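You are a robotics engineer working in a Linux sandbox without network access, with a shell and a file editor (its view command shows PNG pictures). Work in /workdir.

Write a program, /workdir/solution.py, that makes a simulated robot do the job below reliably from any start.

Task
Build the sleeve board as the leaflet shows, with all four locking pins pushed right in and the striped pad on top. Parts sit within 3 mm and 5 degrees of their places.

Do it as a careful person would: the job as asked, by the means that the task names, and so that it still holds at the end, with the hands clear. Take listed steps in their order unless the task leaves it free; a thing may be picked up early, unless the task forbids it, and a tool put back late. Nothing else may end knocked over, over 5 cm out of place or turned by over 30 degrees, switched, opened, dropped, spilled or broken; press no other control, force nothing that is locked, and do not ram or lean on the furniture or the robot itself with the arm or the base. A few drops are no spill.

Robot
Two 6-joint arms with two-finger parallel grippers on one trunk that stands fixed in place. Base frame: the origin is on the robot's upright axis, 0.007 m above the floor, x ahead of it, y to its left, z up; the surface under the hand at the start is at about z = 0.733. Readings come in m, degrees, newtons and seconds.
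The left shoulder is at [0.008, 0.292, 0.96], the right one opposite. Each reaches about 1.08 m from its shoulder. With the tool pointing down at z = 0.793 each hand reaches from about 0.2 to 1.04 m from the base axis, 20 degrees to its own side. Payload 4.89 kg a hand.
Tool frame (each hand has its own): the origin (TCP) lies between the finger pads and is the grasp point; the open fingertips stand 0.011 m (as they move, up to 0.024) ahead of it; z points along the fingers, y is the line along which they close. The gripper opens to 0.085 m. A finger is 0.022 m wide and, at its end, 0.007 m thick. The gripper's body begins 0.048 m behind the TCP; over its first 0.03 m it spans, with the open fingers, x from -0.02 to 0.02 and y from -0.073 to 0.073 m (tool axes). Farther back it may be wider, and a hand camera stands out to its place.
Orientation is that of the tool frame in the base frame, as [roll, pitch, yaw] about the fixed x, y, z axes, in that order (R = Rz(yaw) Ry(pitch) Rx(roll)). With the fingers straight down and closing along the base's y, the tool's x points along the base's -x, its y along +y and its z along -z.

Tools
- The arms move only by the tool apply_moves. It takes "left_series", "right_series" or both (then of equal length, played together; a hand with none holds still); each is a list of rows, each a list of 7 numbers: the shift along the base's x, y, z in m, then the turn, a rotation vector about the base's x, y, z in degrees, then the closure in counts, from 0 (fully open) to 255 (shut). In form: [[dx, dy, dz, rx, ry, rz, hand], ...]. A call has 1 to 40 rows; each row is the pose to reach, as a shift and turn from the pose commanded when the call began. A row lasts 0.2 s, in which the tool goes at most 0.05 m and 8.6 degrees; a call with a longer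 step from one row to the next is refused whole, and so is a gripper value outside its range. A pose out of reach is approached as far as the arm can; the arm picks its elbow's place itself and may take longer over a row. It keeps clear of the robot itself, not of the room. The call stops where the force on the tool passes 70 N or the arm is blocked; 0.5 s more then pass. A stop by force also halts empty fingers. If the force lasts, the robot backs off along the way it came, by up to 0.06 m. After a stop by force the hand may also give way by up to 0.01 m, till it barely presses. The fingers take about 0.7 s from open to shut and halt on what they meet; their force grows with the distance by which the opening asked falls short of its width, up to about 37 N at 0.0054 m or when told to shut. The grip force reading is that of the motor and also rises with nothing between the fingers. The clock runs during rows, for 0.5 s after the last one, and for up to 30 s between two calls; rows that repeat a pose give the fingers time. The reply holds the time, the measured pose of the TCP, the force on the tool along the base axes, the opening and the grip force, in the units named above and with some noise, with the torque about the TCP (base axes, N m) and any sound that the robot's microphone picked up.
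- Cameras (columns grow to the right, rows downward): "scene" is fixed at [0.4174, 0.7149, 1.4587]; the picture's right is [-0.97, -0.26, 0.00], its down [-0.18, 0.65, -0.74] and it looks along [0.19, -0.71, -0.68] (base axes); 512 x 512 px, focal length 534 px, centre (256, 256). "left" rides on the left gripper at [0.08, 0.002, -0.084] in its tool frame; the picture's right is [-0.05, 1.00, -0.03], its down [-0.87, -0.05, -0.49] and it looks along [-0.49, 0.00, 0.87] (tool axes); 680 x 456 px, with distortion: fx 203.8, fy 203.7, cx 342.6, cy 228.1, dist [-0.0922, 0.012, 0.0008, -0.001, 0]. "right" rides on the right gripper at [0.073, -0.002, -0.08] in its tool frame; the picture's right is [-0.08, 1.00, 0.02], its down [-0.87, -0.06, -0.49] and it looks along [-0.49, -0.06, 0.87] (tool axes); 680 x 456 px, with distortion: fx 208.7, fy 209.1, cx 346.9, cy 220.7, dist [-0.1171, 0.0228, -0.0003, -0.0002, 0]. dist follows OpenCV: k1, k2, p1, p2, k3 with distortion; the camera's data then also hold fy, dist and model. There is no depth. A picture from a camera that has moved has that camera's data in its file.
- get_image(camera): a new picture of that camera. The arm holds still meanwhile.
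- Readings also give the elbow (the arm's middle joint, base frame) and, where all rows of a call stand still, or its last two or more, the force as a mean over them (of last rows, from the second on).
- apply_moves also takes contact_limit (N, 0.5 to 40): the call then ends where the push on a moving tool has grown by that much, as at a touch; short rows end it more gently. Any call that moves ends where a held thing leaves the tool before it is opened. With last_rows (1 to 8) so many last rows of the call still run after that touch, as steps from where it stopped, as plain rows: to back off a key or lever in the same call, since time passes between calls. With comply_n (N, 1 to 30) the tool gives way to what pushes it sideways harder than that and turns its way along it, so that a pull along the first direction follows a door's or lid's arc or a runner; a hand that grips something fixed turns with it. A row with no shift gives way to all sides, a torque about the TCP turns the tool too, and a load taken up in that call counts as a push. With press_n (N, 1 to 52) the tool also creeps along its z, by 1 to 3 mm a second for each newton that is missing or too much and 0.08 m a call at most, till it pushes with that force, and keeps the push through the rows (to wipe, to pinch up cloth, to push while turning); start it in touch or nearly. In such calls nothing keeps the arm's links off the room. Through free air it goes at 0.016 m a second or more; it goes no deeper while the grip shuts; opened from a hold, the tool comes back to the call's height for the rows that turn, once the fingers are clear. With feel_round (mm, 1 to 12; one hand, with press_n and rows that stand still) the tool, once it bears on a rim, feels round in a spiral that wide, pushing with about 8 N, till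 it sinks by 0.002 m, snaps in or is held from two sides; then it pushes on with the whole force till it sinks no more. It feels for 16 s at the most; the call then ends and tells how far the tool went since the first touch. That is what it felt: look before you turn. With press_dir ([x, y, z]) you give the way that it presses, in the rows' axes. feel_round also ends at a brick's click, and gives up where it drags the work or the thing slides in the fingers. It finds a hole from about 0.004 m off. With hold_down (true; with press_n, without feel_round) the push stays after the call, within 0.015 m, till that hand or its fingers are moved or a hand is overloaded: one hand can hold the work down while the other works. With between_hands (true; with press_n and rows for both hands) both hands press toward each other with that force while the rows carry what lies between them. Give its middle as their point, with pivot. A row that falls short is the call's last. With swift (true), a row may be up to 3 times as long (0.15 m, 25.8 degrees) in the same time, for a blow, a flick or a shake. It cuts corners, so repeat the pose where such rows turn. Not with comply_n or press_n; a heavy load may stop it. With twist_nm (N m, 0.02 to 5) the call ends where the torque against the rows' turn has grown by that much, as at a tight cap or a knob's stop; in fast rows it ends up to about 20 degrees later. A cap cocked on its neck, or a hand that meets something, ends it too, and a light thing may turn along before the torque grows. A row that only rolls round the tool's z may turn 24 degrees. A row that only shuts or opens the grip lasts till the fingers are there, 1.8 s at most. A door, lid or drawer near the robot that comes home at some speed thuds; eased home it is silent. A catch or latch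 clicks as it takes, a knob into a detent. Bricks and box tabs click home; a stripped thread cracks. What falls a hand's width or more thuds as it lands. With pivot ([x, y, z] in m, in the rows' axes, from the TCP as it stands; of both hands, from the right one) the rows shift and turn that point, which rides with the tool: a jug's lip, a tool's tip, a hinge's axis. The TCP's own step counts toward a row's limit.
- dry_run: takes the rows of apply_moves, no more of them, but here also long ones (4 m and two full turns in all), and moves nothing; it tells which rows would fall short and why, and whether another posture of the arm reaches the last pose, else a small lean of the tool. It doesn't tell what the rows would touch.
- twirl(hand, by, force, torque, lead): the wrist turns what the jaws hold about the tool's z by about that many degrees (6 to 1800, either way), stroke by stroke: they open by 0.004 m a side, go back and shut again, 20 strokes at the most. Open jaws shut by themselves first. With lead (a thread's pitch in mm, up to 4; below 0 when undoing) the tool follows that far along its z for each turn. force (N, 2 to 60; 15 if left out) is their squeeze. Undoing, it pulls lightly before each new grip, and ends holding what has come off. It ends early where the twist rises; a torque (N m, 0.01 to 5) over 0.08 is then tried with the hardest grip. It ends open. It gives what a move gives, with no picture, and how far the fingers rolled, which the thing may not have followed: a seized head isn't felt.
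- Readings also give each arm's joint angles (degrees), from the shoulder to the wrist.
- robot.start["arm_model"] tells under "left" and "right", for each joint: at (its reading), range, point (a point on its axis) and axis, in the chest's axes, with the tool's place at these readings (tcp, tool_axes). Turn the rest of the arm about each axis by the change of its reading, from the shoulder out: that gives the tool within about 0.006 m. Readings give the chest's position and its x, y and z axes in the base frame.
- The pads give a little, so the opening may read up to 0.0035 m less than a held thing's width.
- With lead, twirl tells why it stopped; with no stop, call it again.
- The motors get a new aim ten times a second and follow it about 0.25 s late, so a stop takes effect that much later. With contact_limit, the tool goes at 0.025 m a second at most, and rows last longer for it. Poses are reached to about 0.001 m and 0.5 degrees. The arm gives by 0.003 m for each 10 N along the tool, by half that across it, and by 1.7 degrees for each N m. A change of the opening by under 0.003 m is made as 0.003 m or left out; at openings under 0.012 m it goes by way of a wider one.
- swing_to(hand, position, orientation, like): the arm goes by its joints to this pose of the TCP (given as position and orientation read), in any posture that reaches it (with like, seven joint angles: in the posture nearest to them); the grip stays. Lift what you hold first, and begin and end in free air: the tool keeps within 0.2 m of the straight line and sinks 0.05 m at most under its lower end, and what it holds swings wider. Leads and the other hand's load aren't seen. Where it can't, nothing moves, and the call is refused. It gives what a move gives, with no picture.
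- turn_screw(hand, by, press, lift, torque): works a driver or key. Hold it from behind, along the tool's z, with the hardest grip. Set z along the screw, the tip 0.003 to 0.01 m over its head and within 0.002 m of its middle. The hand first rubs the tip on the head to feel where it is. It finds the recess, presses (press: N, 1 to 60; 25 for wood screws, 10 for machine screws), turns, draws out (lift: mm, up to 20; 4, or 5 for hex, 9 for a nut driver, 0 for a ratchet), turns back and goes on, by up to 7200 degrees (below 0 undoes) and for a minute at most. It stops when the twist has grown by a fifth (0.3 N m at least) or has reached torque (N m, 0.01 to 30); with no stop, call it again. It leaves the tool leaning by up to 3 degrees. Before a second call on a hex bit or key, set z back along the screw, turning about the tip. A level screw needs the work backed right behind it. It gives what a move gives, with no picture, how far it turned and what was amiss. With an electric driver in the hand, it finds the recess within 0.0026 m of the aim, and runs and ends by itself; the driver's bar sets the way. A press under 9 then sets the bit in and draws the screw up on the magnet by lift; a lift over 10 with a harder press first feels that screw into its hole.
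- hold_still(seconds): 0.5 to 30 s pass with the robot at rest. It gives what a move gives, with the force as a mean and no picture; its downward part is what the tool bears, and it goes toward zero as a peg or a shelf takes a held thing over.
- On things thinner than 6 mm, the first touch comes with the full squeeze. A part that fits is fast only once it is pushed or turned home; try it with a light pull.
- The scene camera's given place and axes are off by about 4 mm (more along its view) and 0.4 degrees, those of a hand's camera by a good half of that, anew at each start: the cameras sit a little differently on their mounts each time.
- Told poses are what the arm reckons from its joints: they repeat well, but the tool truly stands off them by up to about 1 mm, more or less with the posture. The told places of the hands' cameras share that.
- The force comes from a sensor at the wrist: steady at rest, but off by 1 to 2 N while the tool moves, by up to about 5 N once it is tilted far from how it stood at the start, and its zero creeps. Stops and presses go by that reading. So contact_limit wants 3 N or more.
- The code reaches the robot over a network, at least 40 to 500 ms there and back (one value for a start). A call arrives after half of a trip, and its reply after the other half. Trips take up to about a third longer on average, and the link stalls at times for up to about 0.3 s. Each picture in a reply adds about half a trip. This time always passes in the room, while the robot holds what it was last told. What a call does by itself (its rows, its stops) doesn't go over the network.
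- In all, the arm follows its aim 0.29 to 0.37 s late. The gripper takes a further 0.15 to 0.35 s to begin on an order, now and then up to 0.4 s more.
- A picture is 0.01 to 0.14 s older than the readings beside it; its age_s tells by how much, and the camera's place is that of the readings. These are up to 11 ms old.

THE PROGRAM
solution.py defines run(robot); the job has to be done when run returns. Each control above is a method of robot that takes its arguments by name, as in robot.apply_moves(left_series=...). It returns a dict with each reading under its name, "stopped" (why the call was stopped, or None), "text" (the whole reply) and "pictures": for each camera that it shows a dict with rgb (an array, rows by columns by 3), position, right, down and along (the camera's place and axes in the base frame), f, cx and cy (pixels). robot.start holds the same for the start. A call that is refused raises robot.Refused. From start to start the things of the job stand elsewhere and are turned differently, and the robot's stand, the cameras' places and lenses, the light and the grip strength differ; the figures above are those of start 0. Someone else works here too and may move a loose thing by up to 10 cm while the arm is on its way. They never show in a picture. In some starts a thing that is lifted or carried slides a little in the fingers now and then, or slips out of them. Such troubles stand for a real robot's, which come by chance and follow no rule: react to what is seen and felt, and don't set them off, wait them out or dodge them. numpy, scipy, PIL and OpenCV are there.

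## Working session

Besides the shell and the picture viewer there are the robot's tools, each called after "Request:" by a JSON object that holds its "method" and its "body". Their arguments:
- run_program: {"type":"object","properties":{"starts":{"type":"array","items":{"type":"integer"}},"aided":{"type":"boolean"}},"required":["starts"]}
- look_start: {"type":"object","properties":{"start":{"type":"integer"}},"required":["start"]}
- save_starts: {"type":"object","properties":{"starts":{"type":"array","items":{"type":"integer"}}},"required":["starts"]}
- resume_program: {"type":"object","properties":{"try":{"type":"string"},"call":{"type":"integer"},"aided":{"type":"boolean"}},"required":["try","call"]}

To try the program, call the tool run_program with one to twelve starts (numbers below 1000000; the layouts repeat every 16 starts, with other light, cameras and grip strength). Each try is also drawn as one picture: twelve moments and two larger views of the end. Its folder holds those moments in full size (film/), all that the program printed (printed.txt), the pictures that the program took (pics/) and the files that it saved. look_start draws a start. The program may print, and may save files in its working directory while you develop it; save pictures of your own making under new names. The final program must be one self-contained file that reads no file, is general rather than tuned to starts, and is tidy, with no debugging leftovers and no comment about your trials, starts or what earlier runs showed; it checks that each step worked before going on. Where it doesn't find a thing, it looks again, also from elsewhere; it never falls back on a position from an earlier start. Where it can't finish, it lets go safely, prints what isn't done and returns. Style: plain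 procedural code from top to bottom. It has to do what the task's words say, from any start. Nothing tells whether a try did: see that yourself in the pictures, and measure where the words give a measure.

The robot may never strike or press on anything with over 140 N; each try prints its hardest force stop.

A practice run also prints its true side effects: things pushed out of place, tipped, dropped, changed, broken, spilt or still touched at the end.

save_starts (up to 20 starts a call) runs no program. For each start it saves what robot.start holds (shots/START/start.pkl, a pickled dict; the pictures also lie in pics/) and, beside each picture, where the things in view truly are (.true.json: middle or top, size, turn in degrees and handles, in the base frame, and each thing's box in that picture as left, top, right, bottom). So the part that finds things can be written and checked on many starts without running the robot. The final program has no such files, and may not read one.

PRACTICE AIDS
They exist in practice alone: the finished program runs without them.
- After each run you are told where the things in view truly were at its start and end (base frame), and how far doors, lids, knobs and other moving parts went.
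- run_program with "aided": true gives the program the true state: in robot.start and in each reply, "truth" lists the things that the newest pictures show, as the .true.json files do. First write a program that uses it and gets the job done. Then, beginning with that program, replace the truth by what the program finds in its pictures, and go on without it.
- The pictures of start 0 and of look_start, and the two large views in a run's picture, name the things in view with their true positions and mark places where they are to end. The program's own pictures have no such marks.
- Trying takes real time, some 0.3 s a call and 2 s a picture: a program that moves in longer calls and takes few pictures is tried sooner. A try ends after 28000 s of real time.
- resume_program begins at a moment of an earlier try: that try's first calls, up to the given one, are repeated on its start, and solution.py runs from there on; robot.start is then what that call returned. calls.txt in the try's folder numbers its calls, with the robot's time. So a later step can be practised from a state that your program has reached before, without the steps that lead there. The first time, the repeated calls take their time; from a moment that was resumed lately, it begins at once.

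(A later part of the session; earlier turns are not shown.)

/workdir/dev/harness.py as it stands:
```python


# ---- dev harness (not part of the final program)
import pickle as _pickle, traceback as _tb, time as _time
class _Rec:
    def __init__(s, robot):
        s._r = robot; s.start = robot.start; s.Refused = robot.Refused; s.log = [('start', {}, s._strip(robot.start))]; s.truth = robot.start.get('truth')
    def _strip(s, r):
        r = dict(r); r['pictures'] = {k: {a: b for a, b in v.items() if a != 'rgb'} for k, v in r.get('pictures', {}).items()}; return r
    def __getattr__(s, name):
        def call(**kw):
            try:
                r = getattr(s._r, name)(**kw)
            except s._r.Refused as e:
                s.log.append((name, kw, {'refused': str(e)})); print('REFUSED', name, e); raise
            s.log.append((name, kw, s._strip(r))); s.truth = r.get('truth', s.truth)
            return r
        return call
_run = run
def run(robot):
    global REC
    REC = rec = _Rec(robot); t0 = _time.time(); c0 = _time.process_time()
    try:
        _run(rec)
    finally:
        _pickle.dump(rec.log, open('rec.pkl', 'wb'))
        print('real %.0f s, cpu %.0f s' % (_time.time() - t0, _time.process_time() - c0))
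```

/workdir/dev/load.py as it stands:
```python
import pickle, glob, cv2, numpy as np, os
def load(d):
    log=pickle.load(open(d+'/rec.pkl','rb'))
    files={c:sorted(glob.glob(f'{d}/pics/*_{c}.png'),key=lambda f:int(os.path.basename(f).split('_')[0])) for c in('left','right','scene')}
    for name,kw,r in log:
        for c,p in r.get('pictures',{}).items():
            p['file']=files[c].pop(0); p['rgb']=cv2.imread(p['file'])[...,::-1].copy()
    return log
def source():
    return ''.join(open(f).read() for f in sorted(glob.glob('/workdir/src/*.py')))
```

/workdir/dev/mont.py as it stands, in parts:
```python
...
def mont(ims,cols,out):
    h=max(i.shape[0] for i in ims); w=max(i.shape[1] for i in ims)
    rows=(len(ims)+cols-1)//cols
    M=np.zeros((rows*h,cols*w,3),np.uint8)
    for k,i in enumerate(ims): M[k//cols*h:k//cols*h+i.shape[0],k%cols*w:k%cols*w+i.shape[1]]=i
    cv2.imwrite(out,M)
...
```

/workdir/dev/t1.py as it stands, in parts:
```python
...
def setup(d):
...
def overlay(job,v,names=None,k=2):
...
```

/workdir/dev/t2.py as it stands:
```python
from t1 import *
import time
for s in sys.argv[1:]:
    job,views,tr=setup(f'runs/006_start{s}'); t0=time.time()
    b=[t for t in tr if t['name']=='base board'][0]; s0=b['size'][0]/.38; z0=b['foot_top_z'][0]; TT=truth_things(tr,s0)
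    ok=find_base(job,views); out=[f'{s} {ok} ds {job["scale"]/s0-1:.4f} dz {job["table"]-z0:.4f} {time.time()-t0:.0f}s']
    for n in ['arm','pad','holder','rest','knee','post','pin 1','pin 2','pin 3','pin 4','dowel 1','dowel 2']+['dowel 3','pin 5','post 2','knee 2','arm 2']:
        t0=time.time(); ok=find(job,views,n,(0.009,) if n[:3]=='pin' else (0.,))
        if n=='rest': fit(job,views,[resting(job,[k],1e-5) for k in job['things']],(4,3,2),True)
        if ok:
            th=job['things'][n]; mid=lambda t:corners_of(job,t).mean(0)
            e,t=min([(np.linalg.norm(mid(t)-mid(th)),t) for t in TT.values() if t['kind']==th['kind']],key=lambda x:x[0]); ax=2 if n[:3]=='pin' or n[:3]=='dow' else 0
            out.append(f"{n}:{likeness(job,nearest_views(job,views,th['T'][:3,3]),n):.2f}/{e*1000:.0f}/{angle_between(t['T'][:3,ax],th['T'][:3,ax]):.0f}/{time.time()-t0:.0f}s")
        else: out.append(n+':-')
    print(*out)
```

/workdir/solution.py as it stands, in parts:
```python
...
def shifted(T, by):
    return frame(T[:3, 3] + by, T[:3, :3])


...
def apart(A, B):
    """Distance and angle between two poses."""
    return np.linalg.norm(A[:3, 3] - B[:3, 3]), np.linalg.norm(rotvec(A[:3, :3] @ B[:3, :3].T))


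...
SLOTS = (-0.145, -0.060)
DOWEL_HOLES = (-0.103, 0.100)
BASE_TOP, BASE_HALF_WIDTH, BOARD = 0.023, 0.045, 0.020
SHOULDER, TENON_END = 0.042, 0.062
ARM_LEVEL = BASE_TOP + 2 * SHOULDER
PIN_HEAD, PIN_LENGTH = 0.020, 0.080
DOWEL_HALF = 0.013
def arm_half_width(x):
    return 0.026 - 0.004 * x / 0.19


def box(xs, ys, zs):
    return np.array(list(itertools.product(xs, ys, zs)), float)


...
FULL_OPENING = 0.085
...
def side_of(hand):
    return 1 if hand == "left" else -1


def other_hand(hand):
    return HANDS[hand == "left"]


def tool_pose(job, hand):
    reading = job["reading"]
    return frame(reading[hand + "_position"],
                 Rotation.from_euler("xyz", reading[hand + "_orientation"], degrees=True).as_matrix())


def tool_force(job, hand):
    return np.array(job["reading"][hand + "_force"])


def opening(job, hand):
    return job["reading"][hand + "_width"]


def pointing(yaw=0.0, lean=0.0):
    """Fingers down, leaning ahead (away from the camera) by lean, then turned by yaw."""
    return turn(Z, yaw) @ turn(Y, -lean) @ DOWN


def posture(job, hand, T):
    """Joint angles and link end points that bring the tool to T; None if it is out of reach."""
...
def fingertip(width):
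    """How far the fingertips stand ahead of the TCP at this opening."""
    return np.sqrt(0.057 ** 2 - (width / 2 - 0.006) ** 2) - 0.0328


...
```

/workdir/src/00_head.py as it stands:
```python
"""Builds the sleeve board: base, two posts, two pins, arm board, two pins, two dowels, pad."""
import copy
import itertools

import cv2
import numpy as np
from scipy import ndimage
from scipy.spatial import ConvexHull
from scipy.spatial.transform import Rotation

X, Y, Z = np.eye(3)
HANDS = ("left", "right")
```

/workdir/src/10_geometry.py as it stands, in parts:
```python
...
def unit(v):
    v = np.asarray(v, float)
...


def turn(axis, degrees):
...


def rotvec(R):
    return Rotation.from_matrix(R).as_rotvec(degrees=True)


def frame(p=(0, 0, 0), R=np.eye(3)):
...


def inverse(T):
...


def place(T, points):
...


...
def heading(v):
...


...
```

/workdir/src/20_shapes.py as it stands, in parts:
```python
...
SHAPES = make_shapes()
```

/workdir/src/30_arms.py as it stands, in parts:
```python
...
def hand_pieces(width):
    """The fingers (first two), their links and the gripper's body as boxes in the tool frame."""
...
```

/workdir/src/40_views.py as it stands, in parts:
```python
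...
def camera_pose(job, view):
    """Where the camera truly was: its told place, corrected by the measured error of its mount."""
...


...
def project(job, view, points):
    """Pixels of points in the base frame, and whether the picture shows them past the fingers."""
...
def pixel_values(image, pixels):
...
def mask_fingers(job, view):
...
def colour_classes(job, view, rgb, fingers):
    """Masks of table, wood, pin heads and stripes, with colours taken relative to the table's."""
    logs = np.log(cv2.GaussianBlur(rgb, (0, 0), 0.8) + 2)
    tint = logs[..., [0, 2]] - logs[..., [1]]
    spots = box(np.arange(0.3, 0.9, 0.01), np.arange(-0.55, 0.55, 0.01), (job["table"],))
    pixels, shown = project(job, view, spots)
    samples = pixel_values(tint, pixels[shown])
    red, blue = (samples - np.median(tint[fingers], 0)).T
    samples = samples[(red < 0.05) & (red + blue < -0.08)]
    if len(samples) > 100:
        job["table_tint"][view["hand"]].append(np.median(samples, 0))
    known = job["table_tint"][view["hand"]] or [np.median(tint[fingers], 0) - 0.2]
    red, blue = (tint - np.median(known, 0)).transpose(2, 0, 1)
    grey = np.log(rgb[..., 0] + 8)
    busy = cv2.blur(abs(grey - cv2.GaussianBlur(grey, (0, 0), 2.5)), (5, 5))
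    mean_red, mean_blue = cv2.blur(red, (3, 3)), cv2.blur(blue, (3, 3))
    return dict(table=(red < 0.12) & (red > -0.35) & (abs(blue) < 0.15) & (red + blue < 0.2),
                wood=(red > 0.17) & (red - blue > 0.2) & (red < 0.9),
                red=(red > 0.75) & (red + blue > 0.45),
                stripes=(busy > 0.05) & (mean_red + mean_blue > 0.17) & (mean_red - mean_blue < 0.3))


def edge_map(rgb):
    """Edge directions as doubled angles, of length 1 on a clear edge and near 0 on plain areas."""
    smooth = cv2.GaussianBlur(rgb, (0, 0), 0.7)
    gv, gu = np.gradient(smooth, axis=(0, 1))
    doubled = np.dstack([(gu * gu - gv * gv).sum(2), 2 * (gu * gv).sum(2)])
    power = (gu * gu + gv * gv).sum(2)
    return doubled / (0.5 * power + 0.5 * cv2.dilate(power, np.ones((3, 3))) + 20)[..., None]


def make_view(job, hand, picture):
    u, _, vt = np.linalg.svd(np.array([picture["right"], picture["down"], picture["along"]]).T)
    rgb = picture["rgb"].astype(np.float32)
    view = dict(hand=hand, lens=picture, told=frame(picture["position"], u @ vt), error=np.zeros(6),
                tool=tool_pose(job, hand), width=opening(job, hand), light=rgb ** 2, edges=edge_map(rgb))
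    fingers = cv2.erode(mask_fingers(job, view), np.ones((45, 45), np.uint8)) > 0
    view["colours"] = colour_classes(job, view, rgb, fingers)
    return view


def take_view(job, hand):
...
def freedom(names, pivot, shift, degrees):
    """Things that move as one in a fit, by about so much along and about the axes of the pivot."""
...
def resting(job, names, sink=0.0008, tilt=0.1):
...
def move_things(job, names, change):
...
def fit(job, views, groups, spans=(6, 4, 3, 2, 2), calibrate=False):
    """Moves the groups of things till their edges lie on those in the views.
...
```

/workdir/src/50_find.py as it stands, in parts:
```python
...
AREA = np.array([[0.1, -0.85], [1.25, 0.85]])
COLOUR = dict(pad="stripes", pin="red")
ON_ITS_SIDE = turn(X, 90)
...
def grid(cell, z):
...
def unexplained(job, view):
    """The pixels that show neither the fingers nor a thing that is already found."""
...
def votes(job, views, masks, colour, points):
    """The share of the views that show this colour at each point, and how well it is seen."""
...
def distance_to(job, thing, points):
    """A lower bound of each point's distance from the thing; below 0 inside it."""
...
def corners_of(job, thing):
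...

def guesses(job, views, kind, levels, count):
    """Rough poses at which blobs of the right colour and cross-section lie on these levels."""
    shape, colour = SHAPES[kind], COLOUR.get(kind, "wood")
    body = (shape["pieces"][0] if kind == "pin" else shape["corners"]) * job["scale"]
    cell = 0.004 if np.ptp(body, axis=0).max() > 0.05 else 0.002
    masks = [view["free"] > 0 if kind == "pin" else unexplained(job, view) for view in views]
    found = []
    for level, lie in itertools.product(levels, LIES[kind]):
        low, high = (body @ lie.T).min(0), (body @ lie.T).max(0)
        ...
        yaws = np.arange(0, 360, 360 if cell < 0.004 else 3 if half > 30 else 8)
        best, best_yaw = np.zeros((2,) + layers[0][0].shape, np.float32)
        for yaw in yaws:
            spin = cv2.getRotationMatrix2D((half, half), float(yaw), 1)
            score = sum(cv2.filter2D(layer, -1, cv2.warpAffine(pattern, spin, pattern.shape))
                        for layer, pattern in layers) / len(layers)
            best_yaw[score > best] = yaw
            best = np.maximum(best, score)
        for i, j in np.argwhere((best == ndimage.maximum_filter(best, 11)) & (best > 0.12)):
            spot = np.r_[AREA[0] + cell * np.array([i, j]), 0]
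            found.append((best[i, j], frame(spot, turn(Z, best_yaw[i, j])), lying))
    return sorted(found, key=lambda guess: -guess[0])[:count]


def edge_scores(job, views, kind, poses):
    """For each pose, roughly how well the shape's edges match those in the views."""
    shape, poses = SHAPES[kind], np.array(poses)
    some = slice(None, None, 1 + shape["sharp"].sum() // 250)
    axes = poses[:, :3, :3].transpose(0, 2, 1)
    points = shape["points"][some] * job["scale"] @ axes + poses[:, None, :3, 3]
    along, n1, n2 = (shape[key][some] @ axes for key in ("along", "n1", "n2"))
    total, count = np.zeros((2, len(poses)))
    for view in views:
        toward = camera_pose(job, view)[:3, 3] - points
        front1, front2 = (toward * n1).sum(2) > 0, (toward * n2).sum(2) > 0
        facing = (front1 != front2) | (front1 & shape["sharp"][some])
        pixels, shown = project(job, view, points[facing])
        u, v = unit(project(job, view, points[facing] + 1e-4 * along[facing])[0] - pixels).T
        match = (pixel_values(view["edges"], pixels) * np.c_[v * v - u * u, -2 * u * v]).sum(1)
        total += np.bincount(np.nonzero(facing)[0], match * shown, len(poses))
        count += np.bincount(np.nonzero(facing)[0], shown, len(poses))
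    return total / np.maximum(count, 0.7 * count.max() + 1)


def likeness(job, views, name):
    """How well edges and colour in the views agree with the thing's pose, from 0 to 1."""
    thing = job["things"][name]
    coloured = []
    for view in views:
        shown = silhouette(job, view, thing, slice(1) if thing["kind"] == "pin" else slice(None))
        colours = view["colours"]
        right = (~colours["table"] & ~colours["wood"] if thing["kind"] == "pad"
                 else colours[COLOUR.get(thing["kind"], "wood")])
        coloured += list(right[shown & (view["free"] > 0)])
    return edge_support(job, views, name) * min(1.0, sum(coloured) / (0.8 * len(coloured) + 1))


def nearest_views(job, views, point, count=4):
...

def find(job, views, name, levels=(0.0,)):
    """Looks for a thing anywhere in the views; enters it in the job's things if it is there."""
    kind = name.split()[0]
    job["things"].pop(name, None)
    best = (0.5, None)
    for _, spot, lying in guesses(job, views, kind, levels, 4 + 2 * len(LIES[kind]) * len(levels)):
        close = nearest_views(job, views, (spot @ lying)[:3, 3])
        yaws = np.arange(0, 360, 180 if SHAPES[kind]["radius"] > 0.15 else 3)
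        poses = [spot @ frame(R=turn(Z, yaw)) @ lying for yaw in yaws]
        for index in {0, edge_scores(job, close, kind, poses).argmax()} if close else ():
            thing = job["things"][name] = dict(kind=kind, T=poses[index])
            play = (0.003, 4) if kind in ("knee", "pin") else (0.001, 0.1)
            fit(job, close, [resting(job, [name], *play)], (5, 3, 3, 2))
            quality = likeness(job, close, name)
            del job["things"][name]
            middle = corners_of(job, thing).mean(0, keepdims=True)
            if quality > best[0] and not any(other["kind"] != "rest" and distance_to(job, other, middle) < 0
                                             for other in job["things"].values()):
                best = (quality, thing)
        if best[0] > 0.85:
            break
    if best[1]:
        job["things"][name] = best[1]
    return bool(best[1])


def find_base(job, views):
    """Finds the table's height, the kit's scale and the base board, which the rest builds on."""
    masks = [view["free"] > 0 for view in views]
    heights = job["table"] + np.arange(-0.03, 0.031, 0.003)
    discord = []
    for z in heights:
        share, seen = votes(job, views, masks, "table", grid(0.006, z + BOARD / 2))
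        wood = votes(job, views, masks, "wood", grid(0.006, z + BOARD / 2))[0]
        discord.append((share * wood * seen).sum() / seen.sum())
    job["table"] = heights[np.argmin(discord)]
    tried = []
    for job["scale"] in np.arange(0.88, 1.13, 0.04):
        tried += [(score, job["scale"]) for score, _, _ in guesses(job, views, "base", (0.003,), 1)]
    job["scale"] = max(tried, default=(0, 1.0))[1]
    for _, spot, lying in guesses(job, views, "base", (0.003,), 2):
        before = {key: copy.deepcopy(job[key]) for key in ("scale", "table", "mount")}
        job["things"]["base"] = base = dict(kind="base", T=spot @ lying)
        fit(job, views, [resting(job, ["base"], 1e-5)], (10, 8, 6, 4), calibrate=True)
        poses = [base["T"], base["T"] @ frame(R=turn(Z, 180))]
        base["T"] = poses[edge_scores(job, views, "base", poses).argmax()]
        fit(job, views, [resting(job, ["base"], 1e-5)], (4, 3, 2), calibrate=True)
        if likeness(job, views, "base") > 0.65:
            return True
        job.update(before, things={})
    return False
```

```bash
cd /workdir && cat > dev/t3.py <<'EOF'
from t1 import *
ims=[]
for s in sys.argv[1:]:
    job,views,tr=setup(f'runs/006_start{s}'); find_base(job,views)
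    masks=[v['free']>0 for v in views]; G=grid(.003,job['table']+.014)
    V={c:votes(job,views,masks,c,G)[0] for c in ('table','wood','red','stripes')}
    im=V['table'][...,None]*[0,90,0]+V['wood'][...,None]*[0,200,255]+V['red'][...,None]*[255,0,255]+V['stripes'][...,None]*[255,100,0]
    ims.append(im.clip(0,255).astype(np.uint8)[::-1,::-1][10:330])
    for k in ('arm','knee'): print(s,k,[(round(float(a),2),*b[:2,3].round(3).tolist(),int(heading(b[:3,0])),int(np.linalg.norm(rotvec(c[:3,:3])))) for a,b,c in guesses(job,views,k,(0.,),5)])
mont(ims,2,'v/a.png')
EOF
export OPENBLAS_NUM_THREADS=1; python3 dev/t3.py 0 2 4 7
```

```text
0 arm [(0.74, 0.752, -0.066, -93, 0), (0.54, 0.744, -0.194, -93, 0), (0.49, 0.956, -0.05, -93, 0), (0.49, 0.748, -0.25, -89, 0), (0.43, 0.752, -0.306, -86, 0)]
0 knee [(0.73, 0.564, 0.33, 88, 4), (0.7, 0.54, 0.03, -47, 13), (0.7, 0.564, 0.278, -88, 4), (0.7, 0.5, 0.078, 127, 13), (0.68, 0.564, 0.374, 88, 13)]
2 arm [(0.61, 0.864, -0.018, 96, 0), (0.35, 1.04, 0.126, 98, 0), (0.34, 0.696, 0.466, 84, 0), (0.34, 0.688, 0.838, 6, 0), (0.33, 0.732, -0.438, -86, 0)]
2 knee [(0.66, 0.736, 0.562, -112, 89), (0.65, 0.624, 0.238, -176, 13), (0.62, 0.684, 0.238, 0, 13), (0.51, 0.828, 0.134, 159, 89), (0.51, 0.688, -0.322, -167, 89)]
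4 arm [(0.57, 0.872, 0.078, 84, 0), (0.46, 0.86, -0.002, -89, 0), (0.42, 1.092, 0.054, -89, 0), (0.41, 1.092, 0.09, 92, 0), (0.39, 0.864, -0.098, -89, 0)]
4 knee [(0.66, 0.624, 0.35, -176, 13), (0.61, 0.688, 0.354, 0, 13), (0.55, 0.724, -0.226, 151, 89), (0.55, 0.688, -0.274, 127, 89), (0.54, 0.884, -0.046, 7, 89)]
7 arm [(0.61, 0.848, 0.014, -86, 0), (0.53, 0.84, 0.15, 90, 0), (0.45, 0.484, 0.686, -174, 0), (0.45, 0.92, -0.006, -89, 0), (0.36, 0.528, 0.69, -174, 0)]
7 knee [(0.68, 0.772, 0.274, -135, 13), (0.62, 0.816, 0.326, 56, 13), (0.57, 0.476, 0.374, 96, 4), (0.55, 0.48, 0.342, -80, 4), (0.53, 0.812, 0.306, 39, 4)]
```

View /workdir/v/a.png

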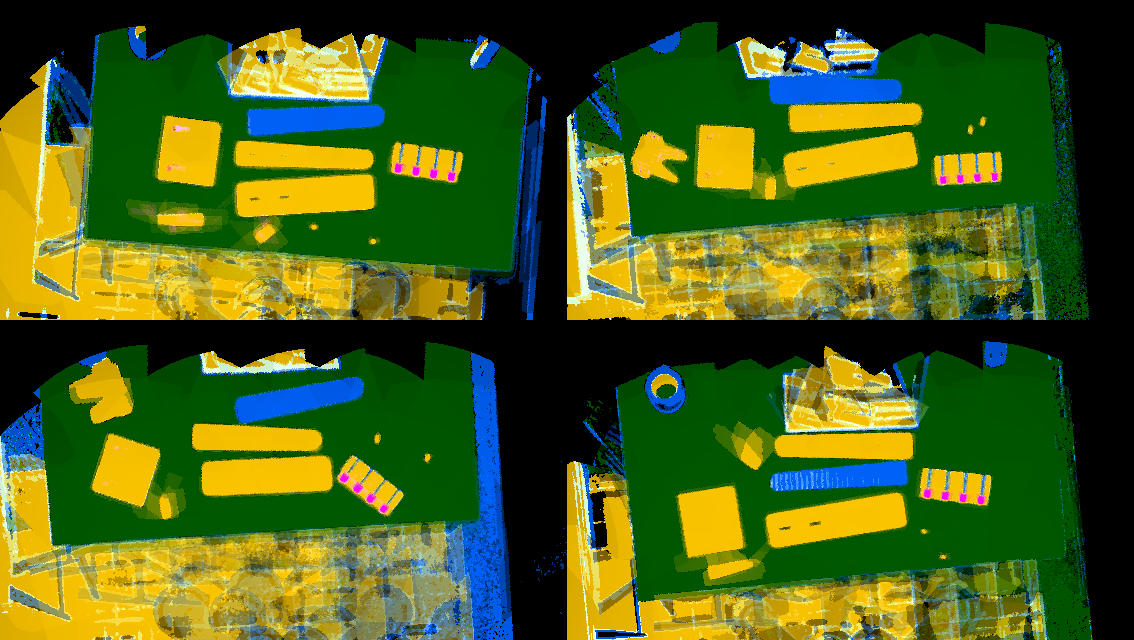

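```bash
cd /workdir && python3 - <<'EOF'
p='src/40_views.py'; s=open(p).read()
s=s.replace('''    return doubled / (0.5 * power + 0.5 * cv2.dilate(power, np.ones((3, 3))) + 20)[..., None]
''','''    doubled /= (0.5 * power + 0.5 * cv2.dilate(power, np.ones((3, 3))) + 25)[..., None]
    return {blur: blur * cv2.GaussianBlur(doubled, (0, 0), blur) for blur in (0.7, 1.5, 3)}
''').replace('def edge_map(','def edge_maps(').replace('edge_map(rgb))','edge_maps(rgb))').replace('of length 1 on a clear edge and near 0 on plain areas."""','near 0 on plain areas, at several blurs."""')
open(p,'w').write(s)
p='src/50_find.py'; s=open(p).read()
a=s.index('def edge_scores'); b=s.index('def likeness')
s=s[:a]+'''def edge_scores(job, views, kind, poses, blur=0.7):
    """For each pose, roughly how well the shape's edges match those in the views."""
    shape, poses = SHAPES[kind], np.array(poses)
    some = slice(None, None, 1 + shape["sharp"].sum() // 200)
    local = shape["points"][some] * job["scale"]
    axes = poses[:, :3, :3].transpose(0, 2, 1)
    points, along = local @ axes + poses[:, None, :3, 3], shape["along"][some] @ axes
    total, count = np.zeros((2, len(poses)))
    for view in views:
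        eyes = (axes @ (camera_pose(job, view)[:3, 3] - poses[:, :3, 3])[..., None])[..., 0]
        front1, front2 = (eyes @ shape[n][some].T > (local * shape[n][some]).sum(1) for n in ("n1", "n2"))
        facing = np.nonzero((front1 != front2) | (front1 & shape["sharp"][some]))
        pixels, shown = project(job, view, points[facing])
        u, v = unit(project(job, view, points[facing] + 1e-4 * along[facing])[0] - pixels).T
        match = (pixel_values(view["edges"][blur], pixels) * np.c_[v * v - u * u, -2 * u * v]).sum(1)
        total += np.bincount(facing[0], match * shown, len(poses))
        count += np.bincount(facing[0], shown, len(poses))
    return total / np.maximum(count, 0.8 * np.median(count) + 1)


def search(job, views, group, tries=120):
    """Brings a group near the best match of its first thing, from farther off than a fit can."""
    thing, pivot = job["things"][group["names"][0]], group["pivot"]
    chance = np.random.default_rng(0)
    kept = np.zeros((1, 6))
    for width, blur in ((1.0, 3), (0.4, 3), (0.2, 1.5), (0.08, 1.5), (0.04, 0.7)):
        steps = kept[chance.integers(len(kept), size=tries)]
        steps = np.r_[kept, steps + width * group["spread"] * chance.normal(size=steps.shape)]
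        changes = np.tile(np.eye(4), (len(steps), 1, 1))
        changes[:, :3, 3], changes[:, :3, :3] = steps[:, :3], Rotation.from_rotvec(steps[:, 3:]).as_matrix()
        changes = pivot @ changes @ inverse(pivot)
        order = np.argsort(-edge_scores(job, views, thing["kind"], changes @ thing["T"], blur))
        kept = steps[order[:tries // 20]]
    move_things(job, group["names"], changes[order[0]])


'''+s[b:]
a=s.index('def find(');b=s.index('def find_base')
s=s[:a]+'''def overlaps(job, thing):
    core = place(thing["T"], [SHAPES[thing["kind"]]["pieces"][0].mean(0) * job["scale"]])
    return any(distance_to(job, other, core)[0] < 0 for other in job["things"].values() if other is not thing)


def find(job, views, name, levels=(0.0,)):
    """Looks for a thing anywhere in the views; enters it in the job's things if it is there."""
    kind = name.split()[0]
    job["things"].pop(name, None)
    long, small = SHAPES[kind]["radius"] > 0.15, kind in ("pin", "dowel")
    sink, tilt = (0.003, 4) if kind in ("knee", "pin") else (0.001, 0.1)
    best = (0.6, None)
    for score, spot, lying in guesses(job, views, kind, levels):
        close = nearest_views(job, views, (spot @ lying)[:3, 3], 3)
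        if best[0] > 1 or not close:
            continue
        yaws = np.arange(0, 360, {"pin": 3, "dowel": 45, "post": 360}.get(kind, 180))
        poses = [spot @ frame(R=turn(Z, yaw)) @ lying for yaw in yaws]
        for T in [poses[edge_scores(job, close, kind, poses, 1.5).argmax()]] if small else poses:
            thing = job["things"][name] = dict(kind=kind, T=T)
            search(job, close, freedom([name], spot, (0.002, 0.002, 0) if small else (0.015, 0.008, 0),
                                       (0, 0, 2 if long else 10)))
            fit(job, close, [resting(job, [name], sink, tilt)], (4, 3, 2))
            quality = likeness(job, close, name) + 0.2 * score
            if quality > best[0] and not overlaps(job, thing):
                best = (quality, thing)
            del job["things"][name]
    if best[1]:
        job["things"][name] = best[1]
    return bool(best[1])


def map_table(job, views):
    """Maps the bare table, its outline, and a bound on the height of what else stands there."""
    cells = grid(MAP_CELL, job["table"])
    share, seen = votes(job, views, [unexplained(job, view) for view in views], "table", cells)
    bare = share > 0.3
    for thing in job["things"].values():
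        bare |= distance_to(job, thing, cells + 0.012 * Z) < 0.015
    bare = ndimage.binary_opening(ndimage.binary_closing(bare, iterations=2), iterations=2)
    patches, _ = ndimage.label(bare)
    job["bare"] = patches == 1 + np.bincount(patches.ravel(), minlength=2)[1:].argmax()
    outline = cv2.convexHull(np.argwhere(job["bare"])[:, ::-1].astype(np.int32))
    job["top"] = cv2.fillConvexPoly(np.zeros(bare.shape, np.uint8), outline, 1) > 0
    rows = np.arange(len(bare))[:, None]
    last_bare = np.maximum.accumulate(rows * job["bare"])
    job["clutter"] = np.clip(1.4 * (MAP_CELL * (rows - last_bare) - 0.008), 0, 0.28) * (last_bare > 0)


def on_map(job, layer, points):
    at = (np.asarray(points)[..., :2] - AREA[0]) / MAP_CELL
    return pixel_values(job[layer], at[..., ::-1])


'''+s[b:]
s=s.replace('def guesses(job, views, kind, levels, count):','def guesses(job, views, kind, levels):')
s=s.replace('''        for i, j in np.argwhere((best == ndimage.maximum_filter(best, 11)) & (best > 0.12)):
''','''        best *= on_map(job, "top", grid(cell, 0))
        peaks = np.argwhere((best == ndimage.maximum_filter(best, 9)) & (best > 0.15))
        for i, j in sorted(peaks, key=lambda at: -best[tuple(at)])[:6]:
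''').replace('''    return sorted(found, key=lambda guess: -guess[0])[:count]''','''    found.sort(key=lambda guess: -guess[0])
    return [guess for guess in found[:14] if guess[0] > 0.6 * found[0][0]]''')
s=s.replace('guesses(job, views, "base", (0.003,), 1)]','guesses(job, views, "base", (0.003,))]').replace('guesses(job, views, "base", (0.003,), 2):','guesses(job, views, "base", (0.003,))[:2]:')
s=s.replace('''    tried = []
''','''    map_table(job, views)
    tried = []
''').replace('COLOUR = dict(','MAP_CELL = 0.005\nCOLOUR = dict(')
s=s.replace('''        fit(job, views, [resting(job, ["base"], 1e-5)], (10, 8, 6, 4), calibrate=True)''','''        search(job, views, freedom(["base"], spot, (0.01, 0.005, 0), (0, 0, 2)))
        fit(job, views, [resting(job, ["base"], 1e-5)], (10, 8, 6, 4), calibrate=True)''')
open(p,'w').write(s)
EOF
sed -i "s/'rest','knee','post'/'rest','knee','post'/" dev/t2.py; export OPENBLAS_NUM_THREADS=1; time (python3 dev/t2.py 0 2 3 4 > /tmp/a.txt & python3 dev/t2.py 5 7 8 9; wait; cat /tmp/a.txt)
```

```text
5 True ds -0.0029 dz -0.0018 7s arm:0.92/2/0/1s pad:0.71/36/0/1s holder:1.00/2/180/1s rest:0.82/2/0/2s knee:0.95/2/0/3s post:0.96/1/179/2s pin 1:0.60/2/4/2s pin 2:0.58/4/5/2s pin 3:0.58/4/6/2s pin 4:0.54/4/2/2s dowel 1:0.82/1/0/1s dowel 2:0.81/1/0/1s dowel 3:0.61/506/90/2s pin 5:- post 2:- knee 2:- arm 2:-
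7 True ds -0.0004 dz -0.0005 8s arm:0.98/1/0/1s pad:0.65/3/0/1s holder:0.94/0/180/1s rest:0.81/2/0/2s knee:0.88/1/1/4s post:0.90/1/0/2s pin 1:0.74/2/2/2s pin 2:0.74/3/5/2s pin 3:0.80/3/6/2s pin 4:0.77/3/5/2s dowel 1:0.68/1/0/1s dowel 2:0.74/1/0/1s dowel 3:0.59/509/90/1s pin 5:- post 2:- knee 2:- arm 2:0.50/90/179/2s
8 True ds -0.0003 dz -0.0023 8s arm:0.91/2/0/1s pad:0.73/39/0/1s holder:0.99/4/180/1s rest:0.81/2/0/2s knee:0.89/2/0/4s post:0.93/2/180/2s pin 1:0.63/3/1/2s pin 2:0.60/6/8/2s pin 3:0.60/3/2/2s pin 4:0.57/3/2/2s dowel 1:0.88/2/0/1s dowel 2:0.77/2/0/2s dowel 3:0.72/109/90/2s pin 5:- post 2:- knee 2:- arm 2:-
9 True ds -0.0016 dz 0.0005 8s arm:0.85/0/0/1s pad:0.64/25/0/1s holder:0.91/1/0/1s rest:0.86/0/0/1s knee:0.90/5/10/4s post:0.85/2/179/2s pin 1:0.69/3/1/2s pin 2:0.68/2/1/2s pin 3:0.63/5/6/2s pin 4:0.62/1/2/2s dowel 1:0.86/1/0/1s dowel 2:0.82/1/0/1s dowel 3:0.79/561/90/2s pin 5:- post 2:0.49/515/111/3s knee 2:- arm 2:-
0 True ds 0.0013 dz -0.0035 8s arm:0.88/3/0/1s pad:0.77/25/0/1s holder:0.99/3/180/1s rest:0.85/2/0/1s knee:0.79/5/0/4s post:0.91/4/0/2s pin 1:0.72/7/7/2s pin 2:0.72/6/3/2s pin 3:0.65/7/5/2s pin 4:0.66/6/3/2s dowel 1:0.78/4/0/1s dowel 2:0.76/4/0/1s dowel 3:0.52/420/90/2s pin 5:- post 2:- knee 2:- arm 2:-
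2 True ds 0.0010 dz -0.0043 8s arm:0.92/4/0/1s pad:0.61/40/0/1s holder:0.97/2/0/1s rest:0.90/1/0/1s knee:0.92/1/0/4s post:0.95/1/179/2s pin 1:0.77/3/4/2s pin 2:0.67/5/5/2s pin 3:0.68/4/4/2s pin 4:0.66/3/3/2s dowel 1:0.81/2/0/1s dowel 2:0.72/1/0/1s dowel 3:0.49/1067/90/1s pin 5:- post 2:- knee 2:0.25/413/131/5s arm 2:-
3 True ds 0.0044 dz -0.0068 8s arm:0.97/7/0/1s pad:0.59/45/1/1s holder:1.00/5/180/1s rest:0.81/2/0/2s knee:0.93/4/0/3s post:0.84/3/179/3s pin 1:0.71/8/7/2s pin 2:0.64/6/4/2s pin 3:0.63/7/5/2s pin 4:0.64/4/5/2s dowel 1:0.77/2/0/1s dowel 2:0.80/3/0/1s dowel 3:0.68/54/90/2s pin 5:- post 2:- knee 2:0.37/533/159/6s arm 2:0.62/84/4/2s
4 True ds -0.0033 dz -0.0017 8s arm:0.96/1/0/1s pad:0.76/9/0/2s holder:0.93/2/0/1s rest:0.85/1/0/2s knee:- post:0.92/2/0/2s pin 1:0.67/5/1/2s pin 2:0.67/2/2/2s pin 3:0.66/4/1/2s pin 4:0.73/3/0/2s dowel 1:0.82/2/0/1s dowel 2:0.76/267/90/1s dowel 3:0.69/2/0/1s pin 5:- post 2:- knee 2:0.46/9/27/6s arm 2:0.49/243/4/2s
real	2m48.477s
user	5m31.862s
sys	0m2.034s
```

```bash
cd /workdir && python3 - <<'EOF'
p='src/40_views.py'; s=open(p).read()
a=s.index('    grey = np.log(rgb'); b=s.index('def edge_maps')
s=s[:a]+'''    table = (red < 0.12) & (red > -0.35) & (abs(blue) < 0.15) & (red + blue < 0.2)
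    wood = (red > 0.17) & (red - blue > 0.2) & (red < 0.9)
    stripes = cv2.blur(((red + blue > 0.17) & (red - blue < 0.25)).astype(np.float32), (3, 3)) > 0.5
    return dict(table=table, wood=wood, stripes=stripes, red=(red > 0.75) & (red + blue > 0.45))


'''+s[b:]
s=s.replace('''    view["colours"] = colour_classes(job, view, rgb, fingers)
''','''    view["colours"] = colour_classes(job, view, rgb, fingers)
    view["pad edges"] = edge_maps(np.dstack([40 * view["colours"]["stripes"].astype(np.float32)] * 2))
''')
open(p,'w').write(s)
p='src/50_find.py'; s=open(p).read()
s=s.replace('''        match = (pixel_values(view["edges"][blur], pixels) *''','''        edges = view["pad edges" if kind == "pad" else "edges"][blur]
        match = (pixel_values(edges, pixels) *''')
s=s.replace('''        colours = view["colours"]
        right = (~colours["table"] & ~colours["wood"] if thing["kind"] == "pad"
                 else colours[COLOUR.get(thing["kind"], "wood")])
        coloured += list(right[shown & (view["free"] > 0)])''','''        coloured += list(view["colours"][COLOUR.get(thing["kind"], "wood")][shown & (view["free"] > 0)])''')
s=s.replace('best *= on_map(job, "top", grid(cell, 0))','best *= on_map(job, "bare" if kind == "dowel" else "top", grid(cell, 0))')
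s=s.replace('quality = likeness(job, close, name) + 0.2 * score','quality = likeness(job, close, name) + 0.5 * (score - 0.4)')
open(p,'w').write(s)
EOF
cat > src/60_moves.py <<'EOF'
# ---------------------------------------------------------------- moving

LINK_RADII = np.repeat([0.062, 0.052, 0.056, 0.056, 0.050], 6)


@functools.cache
def hand_points(millimetres):
    """Points all over the hand, its camera and its cable box, at this opening."""
    pieces = hand_pieces(millimetres / 1000) + [box((0.060, 0.112), (-0.022, 0.022), (-0.135, -0.074)),
                                                box((-0.064, -0.035), (-0.022, 0.022), (-0.135, -0.085))]
    blend = box(*[np.linspace(0, 1, 4)] * 3)
    weights = np.prod(abs(blend[:, None] - box((0, 1), (0, 1), (0, 1))), axis=2)
    return np.vstack([weights @ piece for piece in pieces])


def link_points(links):
    return (links[:, :1] + np.linspace(0, 1, 6)[:, None] * (links[:, 1:] - links[:, :1])).reshape(-1, 3)


def room_around(job, points, ignore, radii=0.0):
    """The least distance of the points from the table's clutter and from the things."""
    clutter = on_map(job, "clutter", points)
    room = np.where(clutter > 0, 0.6 * (points[:, 2] - job["table"] - clutter) - radii, 1).min()
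    low, high = points.min(0), points.max(0)
    for name, thing in job["things"].items():
        middle = thing["T"][:3, 3]
        near = np.linalg.norm(middle - middle.clip(low, high)) < SHAPES[thing["kind"]]["radius"] + 0.1
        if near and name not in ignore:
            room = min(room, (distance_to(job, thing, points) - radii).min())
    return room


def room_between_arms(job, hand, T, width, other_T, other_width):
    bodies = []
    for arm, pose, gap in ((hand, T, width), (other_hand(hand), other_T, other_width)):
        reached = posture(job, arm, pose)
        points = place(pose, hand_points(round(gap * 1000))[::3])
        bodies.append((np.vstack([points, link_points(reached[1])]), np.r_[np.zeros(len(points)), LINK_RADII])
                      if reached else (points, np.zeros(len(points))))
    (a, a_radii), (b, b_radii) = bodies
    return (cdist(a, b) - a_radii[:, None] - b_radii).min()


def room_for_hand(job, hand, T, width, ignore=()):
    """How much room hand and arm have at this pose; -1 if it is out of reach."""
    reached = posture(job, hand, T)
    if not reached:
        return -1
    points, links = place(T, hand_points(round(width * 1000))), link_points(reached[1])
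    return min(points[:, 2].min() - job["table"], (links[:, 2] - LINK_RADII).min() - job["table"] - 0.01,
               room_around(job, points, ignore), room_around(job, links, ignore, LINK_RADII + 0.005))


def room_for_thing(job, name, T, ignore=()):
    points = place(T, SHAPES[job["things"][name]["kind"]]["points"][::2] * job["scale"])
    return room_around(job, points, (name, *ignore))


def leg(start, goal, whole_turns=0, pace=1.0):
    """Poses from start to goal, two to a row, with a gentle start and end."""
    quaternion = Rotation.from_matrix(goal[:3, :3] @ start[:3, :3].T).as_quat(canonical=True)
    yaw = 2 * np.degrees(np.arctan2(quaternion[2], quaternion[3])) + 360 * whole_turns
    tip = rotvec(turn(Z, -yaw) @ goal[:3, :3] @ start[:3, :3].T)
    way = goal[:3, 3] - start[:3, 3]
    rows = max(np.linalg.norm(way) / 0.046, np.hypot(yaw, np.linalg.norm(tip)) / 7.8) / pace
    count = 2 * int(np.ceil(rows + 1))
    speeds = np.minimum(np.minimum(np.arange(count), np.arange(count)[::-1]) + 1, 3)
    return [frame(start[:3, 3] + t * way, turn(Z, t * yaw) @ turn(tip, t) @ start[:3, :3])
            for t in np.cumsum(speeds) / speeds.sum()]


def followable(job, hand, poses):
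    postures = [posture(job, hand, T) for T in poses]
    return all(postures) and abs(np.diff([joints for joints, _ in postures], axis=0)).max() < 40


def route(job, hand, start, goal, width, load=None, alone=False):
    """The lowest clear way from start to goal, for the hand and its load (name, pose in the hand)."""
    ignore = load[:1] if load else ()
    other = other_hand(hand)

    def room(T):
        free = room_for_hand(job, hand, T, width, ignore)
        if load:
            held = dict(job["things"][load[0]], T=T @ load[1])
            free = min(free, room_for_thing(job, load[0], held["T"]),
                       corners_of(job, held)[:, 2].min() - job["table"])
        if not alone:
            free = min(free, room_between_arms(job, hand, T, width, tool_pose(job, other), opening(job, other)))
        return free

    def raised(T, height, drawn_in):
        inward = unit((job["shoulder"][hand] - T[:3, 3]) * (1, 1, 0))
        return shifted(T, Z * max(height - T[2, 3], 0) + drawn_in * inward)

    ends = [(T[:3, 3], room(T) - 0.002) for T in (start, goal)]

    def clear(T):
        return room(T) > min([0.012] + [free + 0.1 * np.linalg.norm(T[:3, 3] - p) for p, free in ends])

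    heights = [0, *(max(start[2, 3], goal[2, 3]) + np.array([0, 0.04, 0.09, 0.15, 0.22]))]
    for drawn_in, height, turns in itertools.product((0, 0.05, 0.12, 0.2), heights, (0, 1, -1)):
        up, over = raised(start, height, drawn_in), raised(goal, height, drawn_in)
        poses = []
        for a, b, whole in ((start, up, 0), (up, over, turns), (over, goal, 0)):
            if a is up or not np.allclose(a, b):
                poses += leg(a, b, whole, 0.7 if load else 1.0)
        if followable(job, hand, poses) and all(clear(T) for T in poses[::5] + poses):
            return poses
    return None


def closure(width):
    return float(np.clip(255 * (1 - width / FULL_OPENING), 0, 255))


def play(job, hand, poses, **options):
    """Sends the poses as rows, and tells why the robot stopped, if it did."""
    for first in range(0, len(poses), 40):
        now = tool_pose(job, hand)
        rows = [[*(T[:3, 3] - now[:3, 3]), *rotvec(T[:3, :3] @ now[:3, :3].T), job["closure"][hand]]
                for T in poses[first:first + 40]]
        job["reading"] = job["robot"].apply_moves(**{hand + "_series": np.array(rows).tolist()}, **options)
        if hand in job["load"]:
            name, in_hand = job["load"][hand]
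            job["things"][name]["T"] = tool_pose(job, hand) @ in_hand
        if job["reading"]["stopped"]:
            break
    return job["reading"]["stopped"]


def set_opening(job, hand, width):
    job["closure"][hand] = closure(width)
    play(job, hand, [tool_pose(job, hand)] * 2)


def go_straight(job, hand, goal, pace=0.5, **options):
    return play(job, hand, leg(tool_pose(job, hand), goal, pace=pace)[1::2] + [goal], **options)


def go(job, hand, goal):
    """Moves to the goal by a clear way; False if there is none or the move was stopped."""
    poses = route(job, hand, tool_pose(job, hand), goal, opening(job, hand), job["load"].get(hand))
    if not poses or play(job, hand, poses[1::2] + [goal]):
        return False
    return apart(tool_pose(job, hand), goal)[0] < 0.005


def park(job, hand):
    home = frame((0.34, side_of(hand) * 0.42, job["table"] + 0.30), pointing())
    return apart(tool_pose(job, hand), home)[0] < 0.03 or go(job, hand, home)


EOF
sed -i 's/^import itertools/import functools\nimport itertools/; s/^from scipy.spatial import ConvexHull/from scipy.spatial import ConvexHull\nfrom scipy.spatial.distance import cdist/' src/00_head.py
cat > src/70_survey.py <<'EOF'
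# ---------------------------------------------------------------- looking round

PINS = ("pin 1", "pin 2", "pin 3", "pin 4")
DOWELS = ("dowel 1", "dowel 2")
CAMERA_PLACE, CAMERA_AIM = np.array([0.078, 0, -0.083]), unit([-0.3, 0, 0.954])


def viewpoint(target, distance, yaw, lean):
    """The tool pose whose camera has the target in the clear part of its picture."""
    R = pointing(yaw, lean)
    return frame(target - R @ (CAMERA_PLACE + distance * CAMERA_AIM), R)


def look_from(job, hand, poses, count=99):
    """Views from the first so many of these poses that the hand can get to."""
    views = []
    for T in poses:
        if len(views) < count and room_for_hand(job, hand, T, opening(job, hand)) > 0.02 and go(job, hand, T):
            views.append(take_view(job, hand))
    return views


def table_front(job):
    return AREA[0, 0] + MAP_CELL * np.argmax(job["bare"].mean(1) > 0.25)


def sweep(job, hand, variant=0):
    """Views of this hand's half of the table from above; each variant looks from other places."""
    park(job, other_hand(hand))
    side, poses = side_of(hand), []
    for ahead, aside, yaw in ((0.12, 0.10, -10), (0.34, 0.13, -35), (0.36, 0.42, 20), (0.14, 0.40, -50)):
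        x = table_front(job) + ahead + 0.05 * np.sin(2.0 * variant)
        y = side * (aside + 0.06 * np.sin(4.0 * variant))
        spot = (np.clip(x, 0.33, 0.85), y, job["table"] + 0.30)
        leaning = [frame(spot, pointing(side * yaw + 50 * np.sin(variant), lean)) for lean in (0, 10, 20)]
        poses += [T for T in leaning if posture(job, hand, T)][:1]
    return look_from(job, hand, poses)


def calibration_views(job, hand):
    """Views of the base board's nearer half from well different sides."""
    park(job, other_hand(hand))
    ends = place(job["things"]["base"]["T"], [(-0.09, 0, BASE_TOP), (0.09, 0, BASE_TOP)])
    target = max(ends, key=lambda end: side_of(hand) * end[1])
    views = []
    for yaw, leans in ((0, (35, 25)), (80, (-35, -25, -10)), (20, (-10, 0, 10)), (-80, (35, 25, 10))):
        poses = [viewpoint(target, distance, side_of(hand) * yaw, lean)
                 for lean in leans for distance in (0.24, 0.30, 0.36)]
        views += look_from(job, hand, [T for T in poses if T[2, 3] > job["table"] + 0.17], 1)
    return views


def levels_for(job, name):
    return (0.009 * job["scale"],) if name in PINS else (0.0,)


def survey(job):
    """Finds the table and all parts, and calibrates the hands' cameras on them."""
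    views = [make_view(job, hand, job["reading"]["pictures"][hand]) for hand in HANDS]
    map_table(job, views)
    job["clutter"] *= 0
    for variant in range(3):
        views += sweep(job, "right", variant) + sweep(job, "left", variant)
        if find_base(job, views):
            break
    else:
        return False
    for name in ("holder", "arm", "rest", "post"):
        find(job, views, name)
    views += calibration_views(job, "left") + calibration_views(job, "right")
    for spans in ((10, 8, 6, 4), (3, 2, 2)):
        trusted = [name for name in job["things"] if name == "base" or likeness(job, views, name) > 0.65]
        fit(job, views, [resting(job, [name], 2e-4) for name in trusted], spans, calibrate=True)
        fit(job, views, [resting(job, [name], 2e-4) for name in job["things"]], (4, 3))
    job["calibrated"] = set(HANDS)
    for view in views:
        mask_fingers(job, view)
    for name in ("holder", "arm", "rest", "pad", "knee", "post", *PINS, *DOWELS):
        if name not in job["things"] or likeness(job, views, name) < 0.7:
            find(job, views, name, levels_for(job, name))
    map_table(job, views)
    return True


EOF
cat > src/80_handle.py <<'EOF'
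# ---------------------------------------------------------------- gripping

def grip_at(point, inward, closing, beyond, width):
    """The tool pose, pointing inward, whose fingertips reach so far beyond a point."""
    z, y = unit(inward), unit(closing)
    return frame(np.asarray(point) + z * (beyond - fingertip(width)), np.c_[np.cross(y, z), y, z])


def grips(job, name):
    """Ways to hold a part for putting it in: (cost, tool pose in the part's frame, width)."""
    kind, s = job["things"][name]["kind"], job["scale"]
    found = []
    for lean, flip in itertools.product(range(-50, 51, 5), (1, -1)):
        inward, corner = turn(Y, lean) @ -Z, 0.011 * abs(np.sin(np.radians(lean)))
        cost = abs(lean)
        if kind in ("post", "knee"):
            width = 0.032 * s
            T = grip_at((0.008 * (kind == "knee"), 0, SHOULDER * s - 0.012), inward, flip * Y, 0.016, width)
        elif kind in ("arm", "pad"):
            width = 2 * arm_half_width(-0.008) * s
            T = grip_at((-0.008, 0, 0.010 * s), inward, flip * Y, (0.010 * s - 0.003 - corner) / -inward[2], width)
            cost += 8 * (T[0, 0] > 0)
        elif kind == "dowel":
            width = 0.012 * s
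            T = grip_at((0, 0, 0.0075 * s), inward, flip * Y, (0.0075 * s - 0.0015 - corner) / -inward[2], width)
        else:
            width, cost = 0.016 * s, abs(lean - 15)
            T = grip_at((0, 0, 0.007), turn(Y, -lean) @ X, flip * Y, 0.006, width)
            if T[2, 0] > 0:
                continue
        found.append((cost, T, width))
    return found


def seat(job, name):
    """A part's place in the base board's frame, and the way along which it goes in."""
    kind, s = name.split()[0], job["scale"]
    if kind == "pin":
        x, upper = SLOTS[PINS.index(name) % 2], name in PINS[2:]
        side = arm_half_width(x) if upper else BASE_HALF_WIDTH
        level = ARM_LEVEL + BOARD / 2 if upper else BASE_TOP - BOARD / 2
        spot, R = (x, -side - PIN_HEAD, level), turn(Z, 90) @ turn(Y, 90)
        return frame(s * np.array(spot), R), Y * s * (PIN_LENGTH - PIN_HEAD)
    if kind == "dowel":
        spot, depth = (DOWEL_HOLES[DOWELS.index(name)], 0, ARM_LEVEL + BOARD), DOWEL_HALF
    elif kind in ("post", "knee"):
        spot, depth = (SLOTS[kind == "knee"], 0, BASE_TOP + SHOULDER), BOARD
    else:
        spot, depth = (0, 0, ARM_LEVEL + BOARD * (kind == "pad")), DOWEL_HALF if kind == "pad" else BOARD
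    return frame(s * np.array(spot)), -Z * s * depth


def goal_of(job, name):
    base = job["things"]["base"]["T"]
    T, way = seat(job, name)
    return base @ T, base[:3, :3] @ way


def spins(name):
    """Turns about a part's own z that leave it the same."""
    step = {"post": 180, "dowel": 30}.get(name.split()[0], 360)
    return [frame(R=turn(Z, angle)) for angle in range(0, 360, step)]


def backed_off(T, distance):
    return T @ frame((0, 0, -distance))


def strain(job, hand, T):
    """How awkward a pose is for the arm, in the units of a grip's cost."""
    joints = posture(job, hand, T)[0]
    return 0.3 * max(35 - joints[2], 0) + 0.02 * abs(joints[5]) + 0.3 * max(abs(joints[5]) - 150, 0)


def open_width(width):
    return min(width + 0.022, FULL_OPENING)


def can_take(job, hand, name, T, width):
    return (room_for_hand(job, hand, T, width, [name]) > 0.001
            and room_for_hand(job, hand, T, open_width(width), [name]) > 0.001
            and room_for_hand(job, hand, backed_off(T, 0.04), open_width(width)) > 0.004
            and bool(posture(job, hand, shifted(T, 0.035 * Z))))


def plan_mount(job, name):
    """The easiest hand and grip that take the part from where it lies to its place."""
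    lying, (goal, way) = job["things"][name]["T"], goal_of(job, name)
    options = []
    for (cost, grip, width), hand in itertools.product(sorted(grips(job, name), key=lambda g: g[0]), HANDS):
        if options and cost > min(option[0] for option in options) + 10:
            break
        takes = [T for T in (lying @ spin @ grip for spin in spins(name)) if can_take(job, hand, name, T, width)]
        for spin in spins(name) if takes else ():
            put = goal @ spin @ grip
            hover = shifted(put, -way - 0.015 * unit(way))
            if all(room_for_hand(job, hand, T, width + 0.008, [name]) > 0.0008 for T in (put, hover)):
                options += [(cost + strain(job, hand, T) + strain(job, hand, hover),
                             dict(hand=hand, grip=inverse(lying) @ T, width=width), hover, inverse(grip))
                            for T in takes]
    for _, plan, hover, in_hand in sorted(options, key=lambda option: option[0])[:12]:
        lifted = shifted(lying @ plan["grip"], 0.03 * Z)
        if route(job, plan["hand"], lifted, hover, plan["width"], (name, in_hand), alone=True):
            return plan
    return None


EOF
cat > dev/exp2.py <<'EOF'
np.set_printoptions(precision=2,suppress=True,linewidth=200)
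def show(tag,A,B): print(tag,(inverse(A)@B)[:3,3]*1000,rotvec((inverse(A)@B)[:3,:3]))
def measure(job,hand,name,v):
    tool=tool_pose(job,hand); th=job['things'][name]; T0=th['T'].copy(); B0=job['things']['base']['T'].copy()
    fit(job,[v],[freedom([name],tool@frame((0,0,.01)),(.002,.0005,.002),(.5,2,.7)),resting(job,job['built'],.0008,.1)],(6,4,3,2,2))
    job['load'][hand]=(name,inverse(tool)@th['T'])
    show(' in hand',T0,th['T']); show(' base',B0,job['things']['base']['T']); print(' like %.2f %.2f'%(likeness(job,[v],name),likeness(job,[v],'base')))
def mount(job,name):
    th=job['things'][name]
    if th['kind'] in('knee','post') and th['T'][2,2]<0: th['T']=th['T']@frame(R=turn(X,180))
    plan=plan_mount(job,name); print(name,'call',len(REC.log),plan and (plan['hand'],plan['grip'][:3,2]))
    hand,grip,width=plan['hand'],plan['grip'],plan['width']
    park(job,other_hand(hand)); set_opening(job,hand,FULL_OPENING)
    assert go(job,hand,backed_off(th['T']@grip,.04))
    v=take_view(job,hand); T0=th['T'].copy()
    fit(job,[v],[resting(job,[name],*((.001,2) if th['kind'] in('knee',) else (.0008,.1)))],(10,8,6,4,3,2,2)); show(' refit',T0,th['T']); print(' like',likeness(job,[v],name))
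    set_opening(job,hand,open_width(width)); print(' open',open_width(width),opening(job,hand))
    go_straight(job,hand,backed_off(th['T']@grip,.03))
    print(go_straight(job,hand,th['T']@grip,contact_limit=8)); set_opening(job,hand,0); print(' width',width,opening(job,hand),job['reading'][hand+'_grasp_force'],tool_force(job,hand))
    job['load'][hand]=(name,inverse(grip))
    go_straight(job,hand,shifted(tool_pose(job,hand),.03*Z))
    goal,way=goal_of(job,name); u=unit(way)
    for spin in sorted([s for s in spins(name) if room_for_hand(job,hand,goal@s@grip,width,[name])>0],key=lambda s:strain(job,hand,goal@s@grip)):
        if go(job,hand,shifted(goal@spin@grip,-way-.015*u)): break
    else: raise Exception('no way')
    for gap in (.003,.002):
        measure(job,hand,name,take_view(job,hand))
        goal,way=goal_of(job,name); put=goal@spin@inverse(job['load'][hand][1])
        go_straight(job,hand,shifted(put,-way-gap*u))
    f0=tool_force(job,hand); print(' f0',f0)
    d=np.linalg.norm(way)
    for k in np.r_[np.linspace(-d*.8,-.002,5),0,.002]:
        st=go_straight(job,hand,shifted(put,k*u),contact_limit=15)
        print('  aim %.1f at %.1f'%(k*1000,(tool_pose(job,hand)-put)[:3,3]@u*1000),tool_force(job,hand)-f0,st,job['reading'].get('sound',''))
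    measure(job,hand,name,take_view(job,hand)); show(' seated',goal_of(job,name)[0]@spin,th['T'])
    del job['load'][hand]; set_opening(job,hand,width+.012)
    th['T']=goal_of(job,name)[0]; job['built'].append(name)
    go_straight(job,hand,backed_off(tool_pose(job,hand),.05))
def run(robot):
    job=dict(robot=robot,reading=robot.start,mount={h:np.zeros(6) for h in HANDS},calibrated=set(),things={},table=.74,scale=1.,table_tint={h:[] for h in HANDS},load={},closure={h:0 for h in HANDS},built=['base'])
    job['shoulder']={h:np.array(robot.start['arm_model'][h]['point'][0])+robot.start['chest position'] for h in HANDS}
    print(survey(job),job['table'],job['scale'],{h:m*1000 for h,m in job['mount'].items()},list(job['things']))
    for name in ('post','knee',*PINS[:2],'arm',*PINS[2:],*DOWELS,'pad'): mount(job,name)
    for h in HANDS: park(job,h)
EOF
cat src/*.py dev/exp2.py dev/harness.py > solution.py
```

```text
(no output)
```

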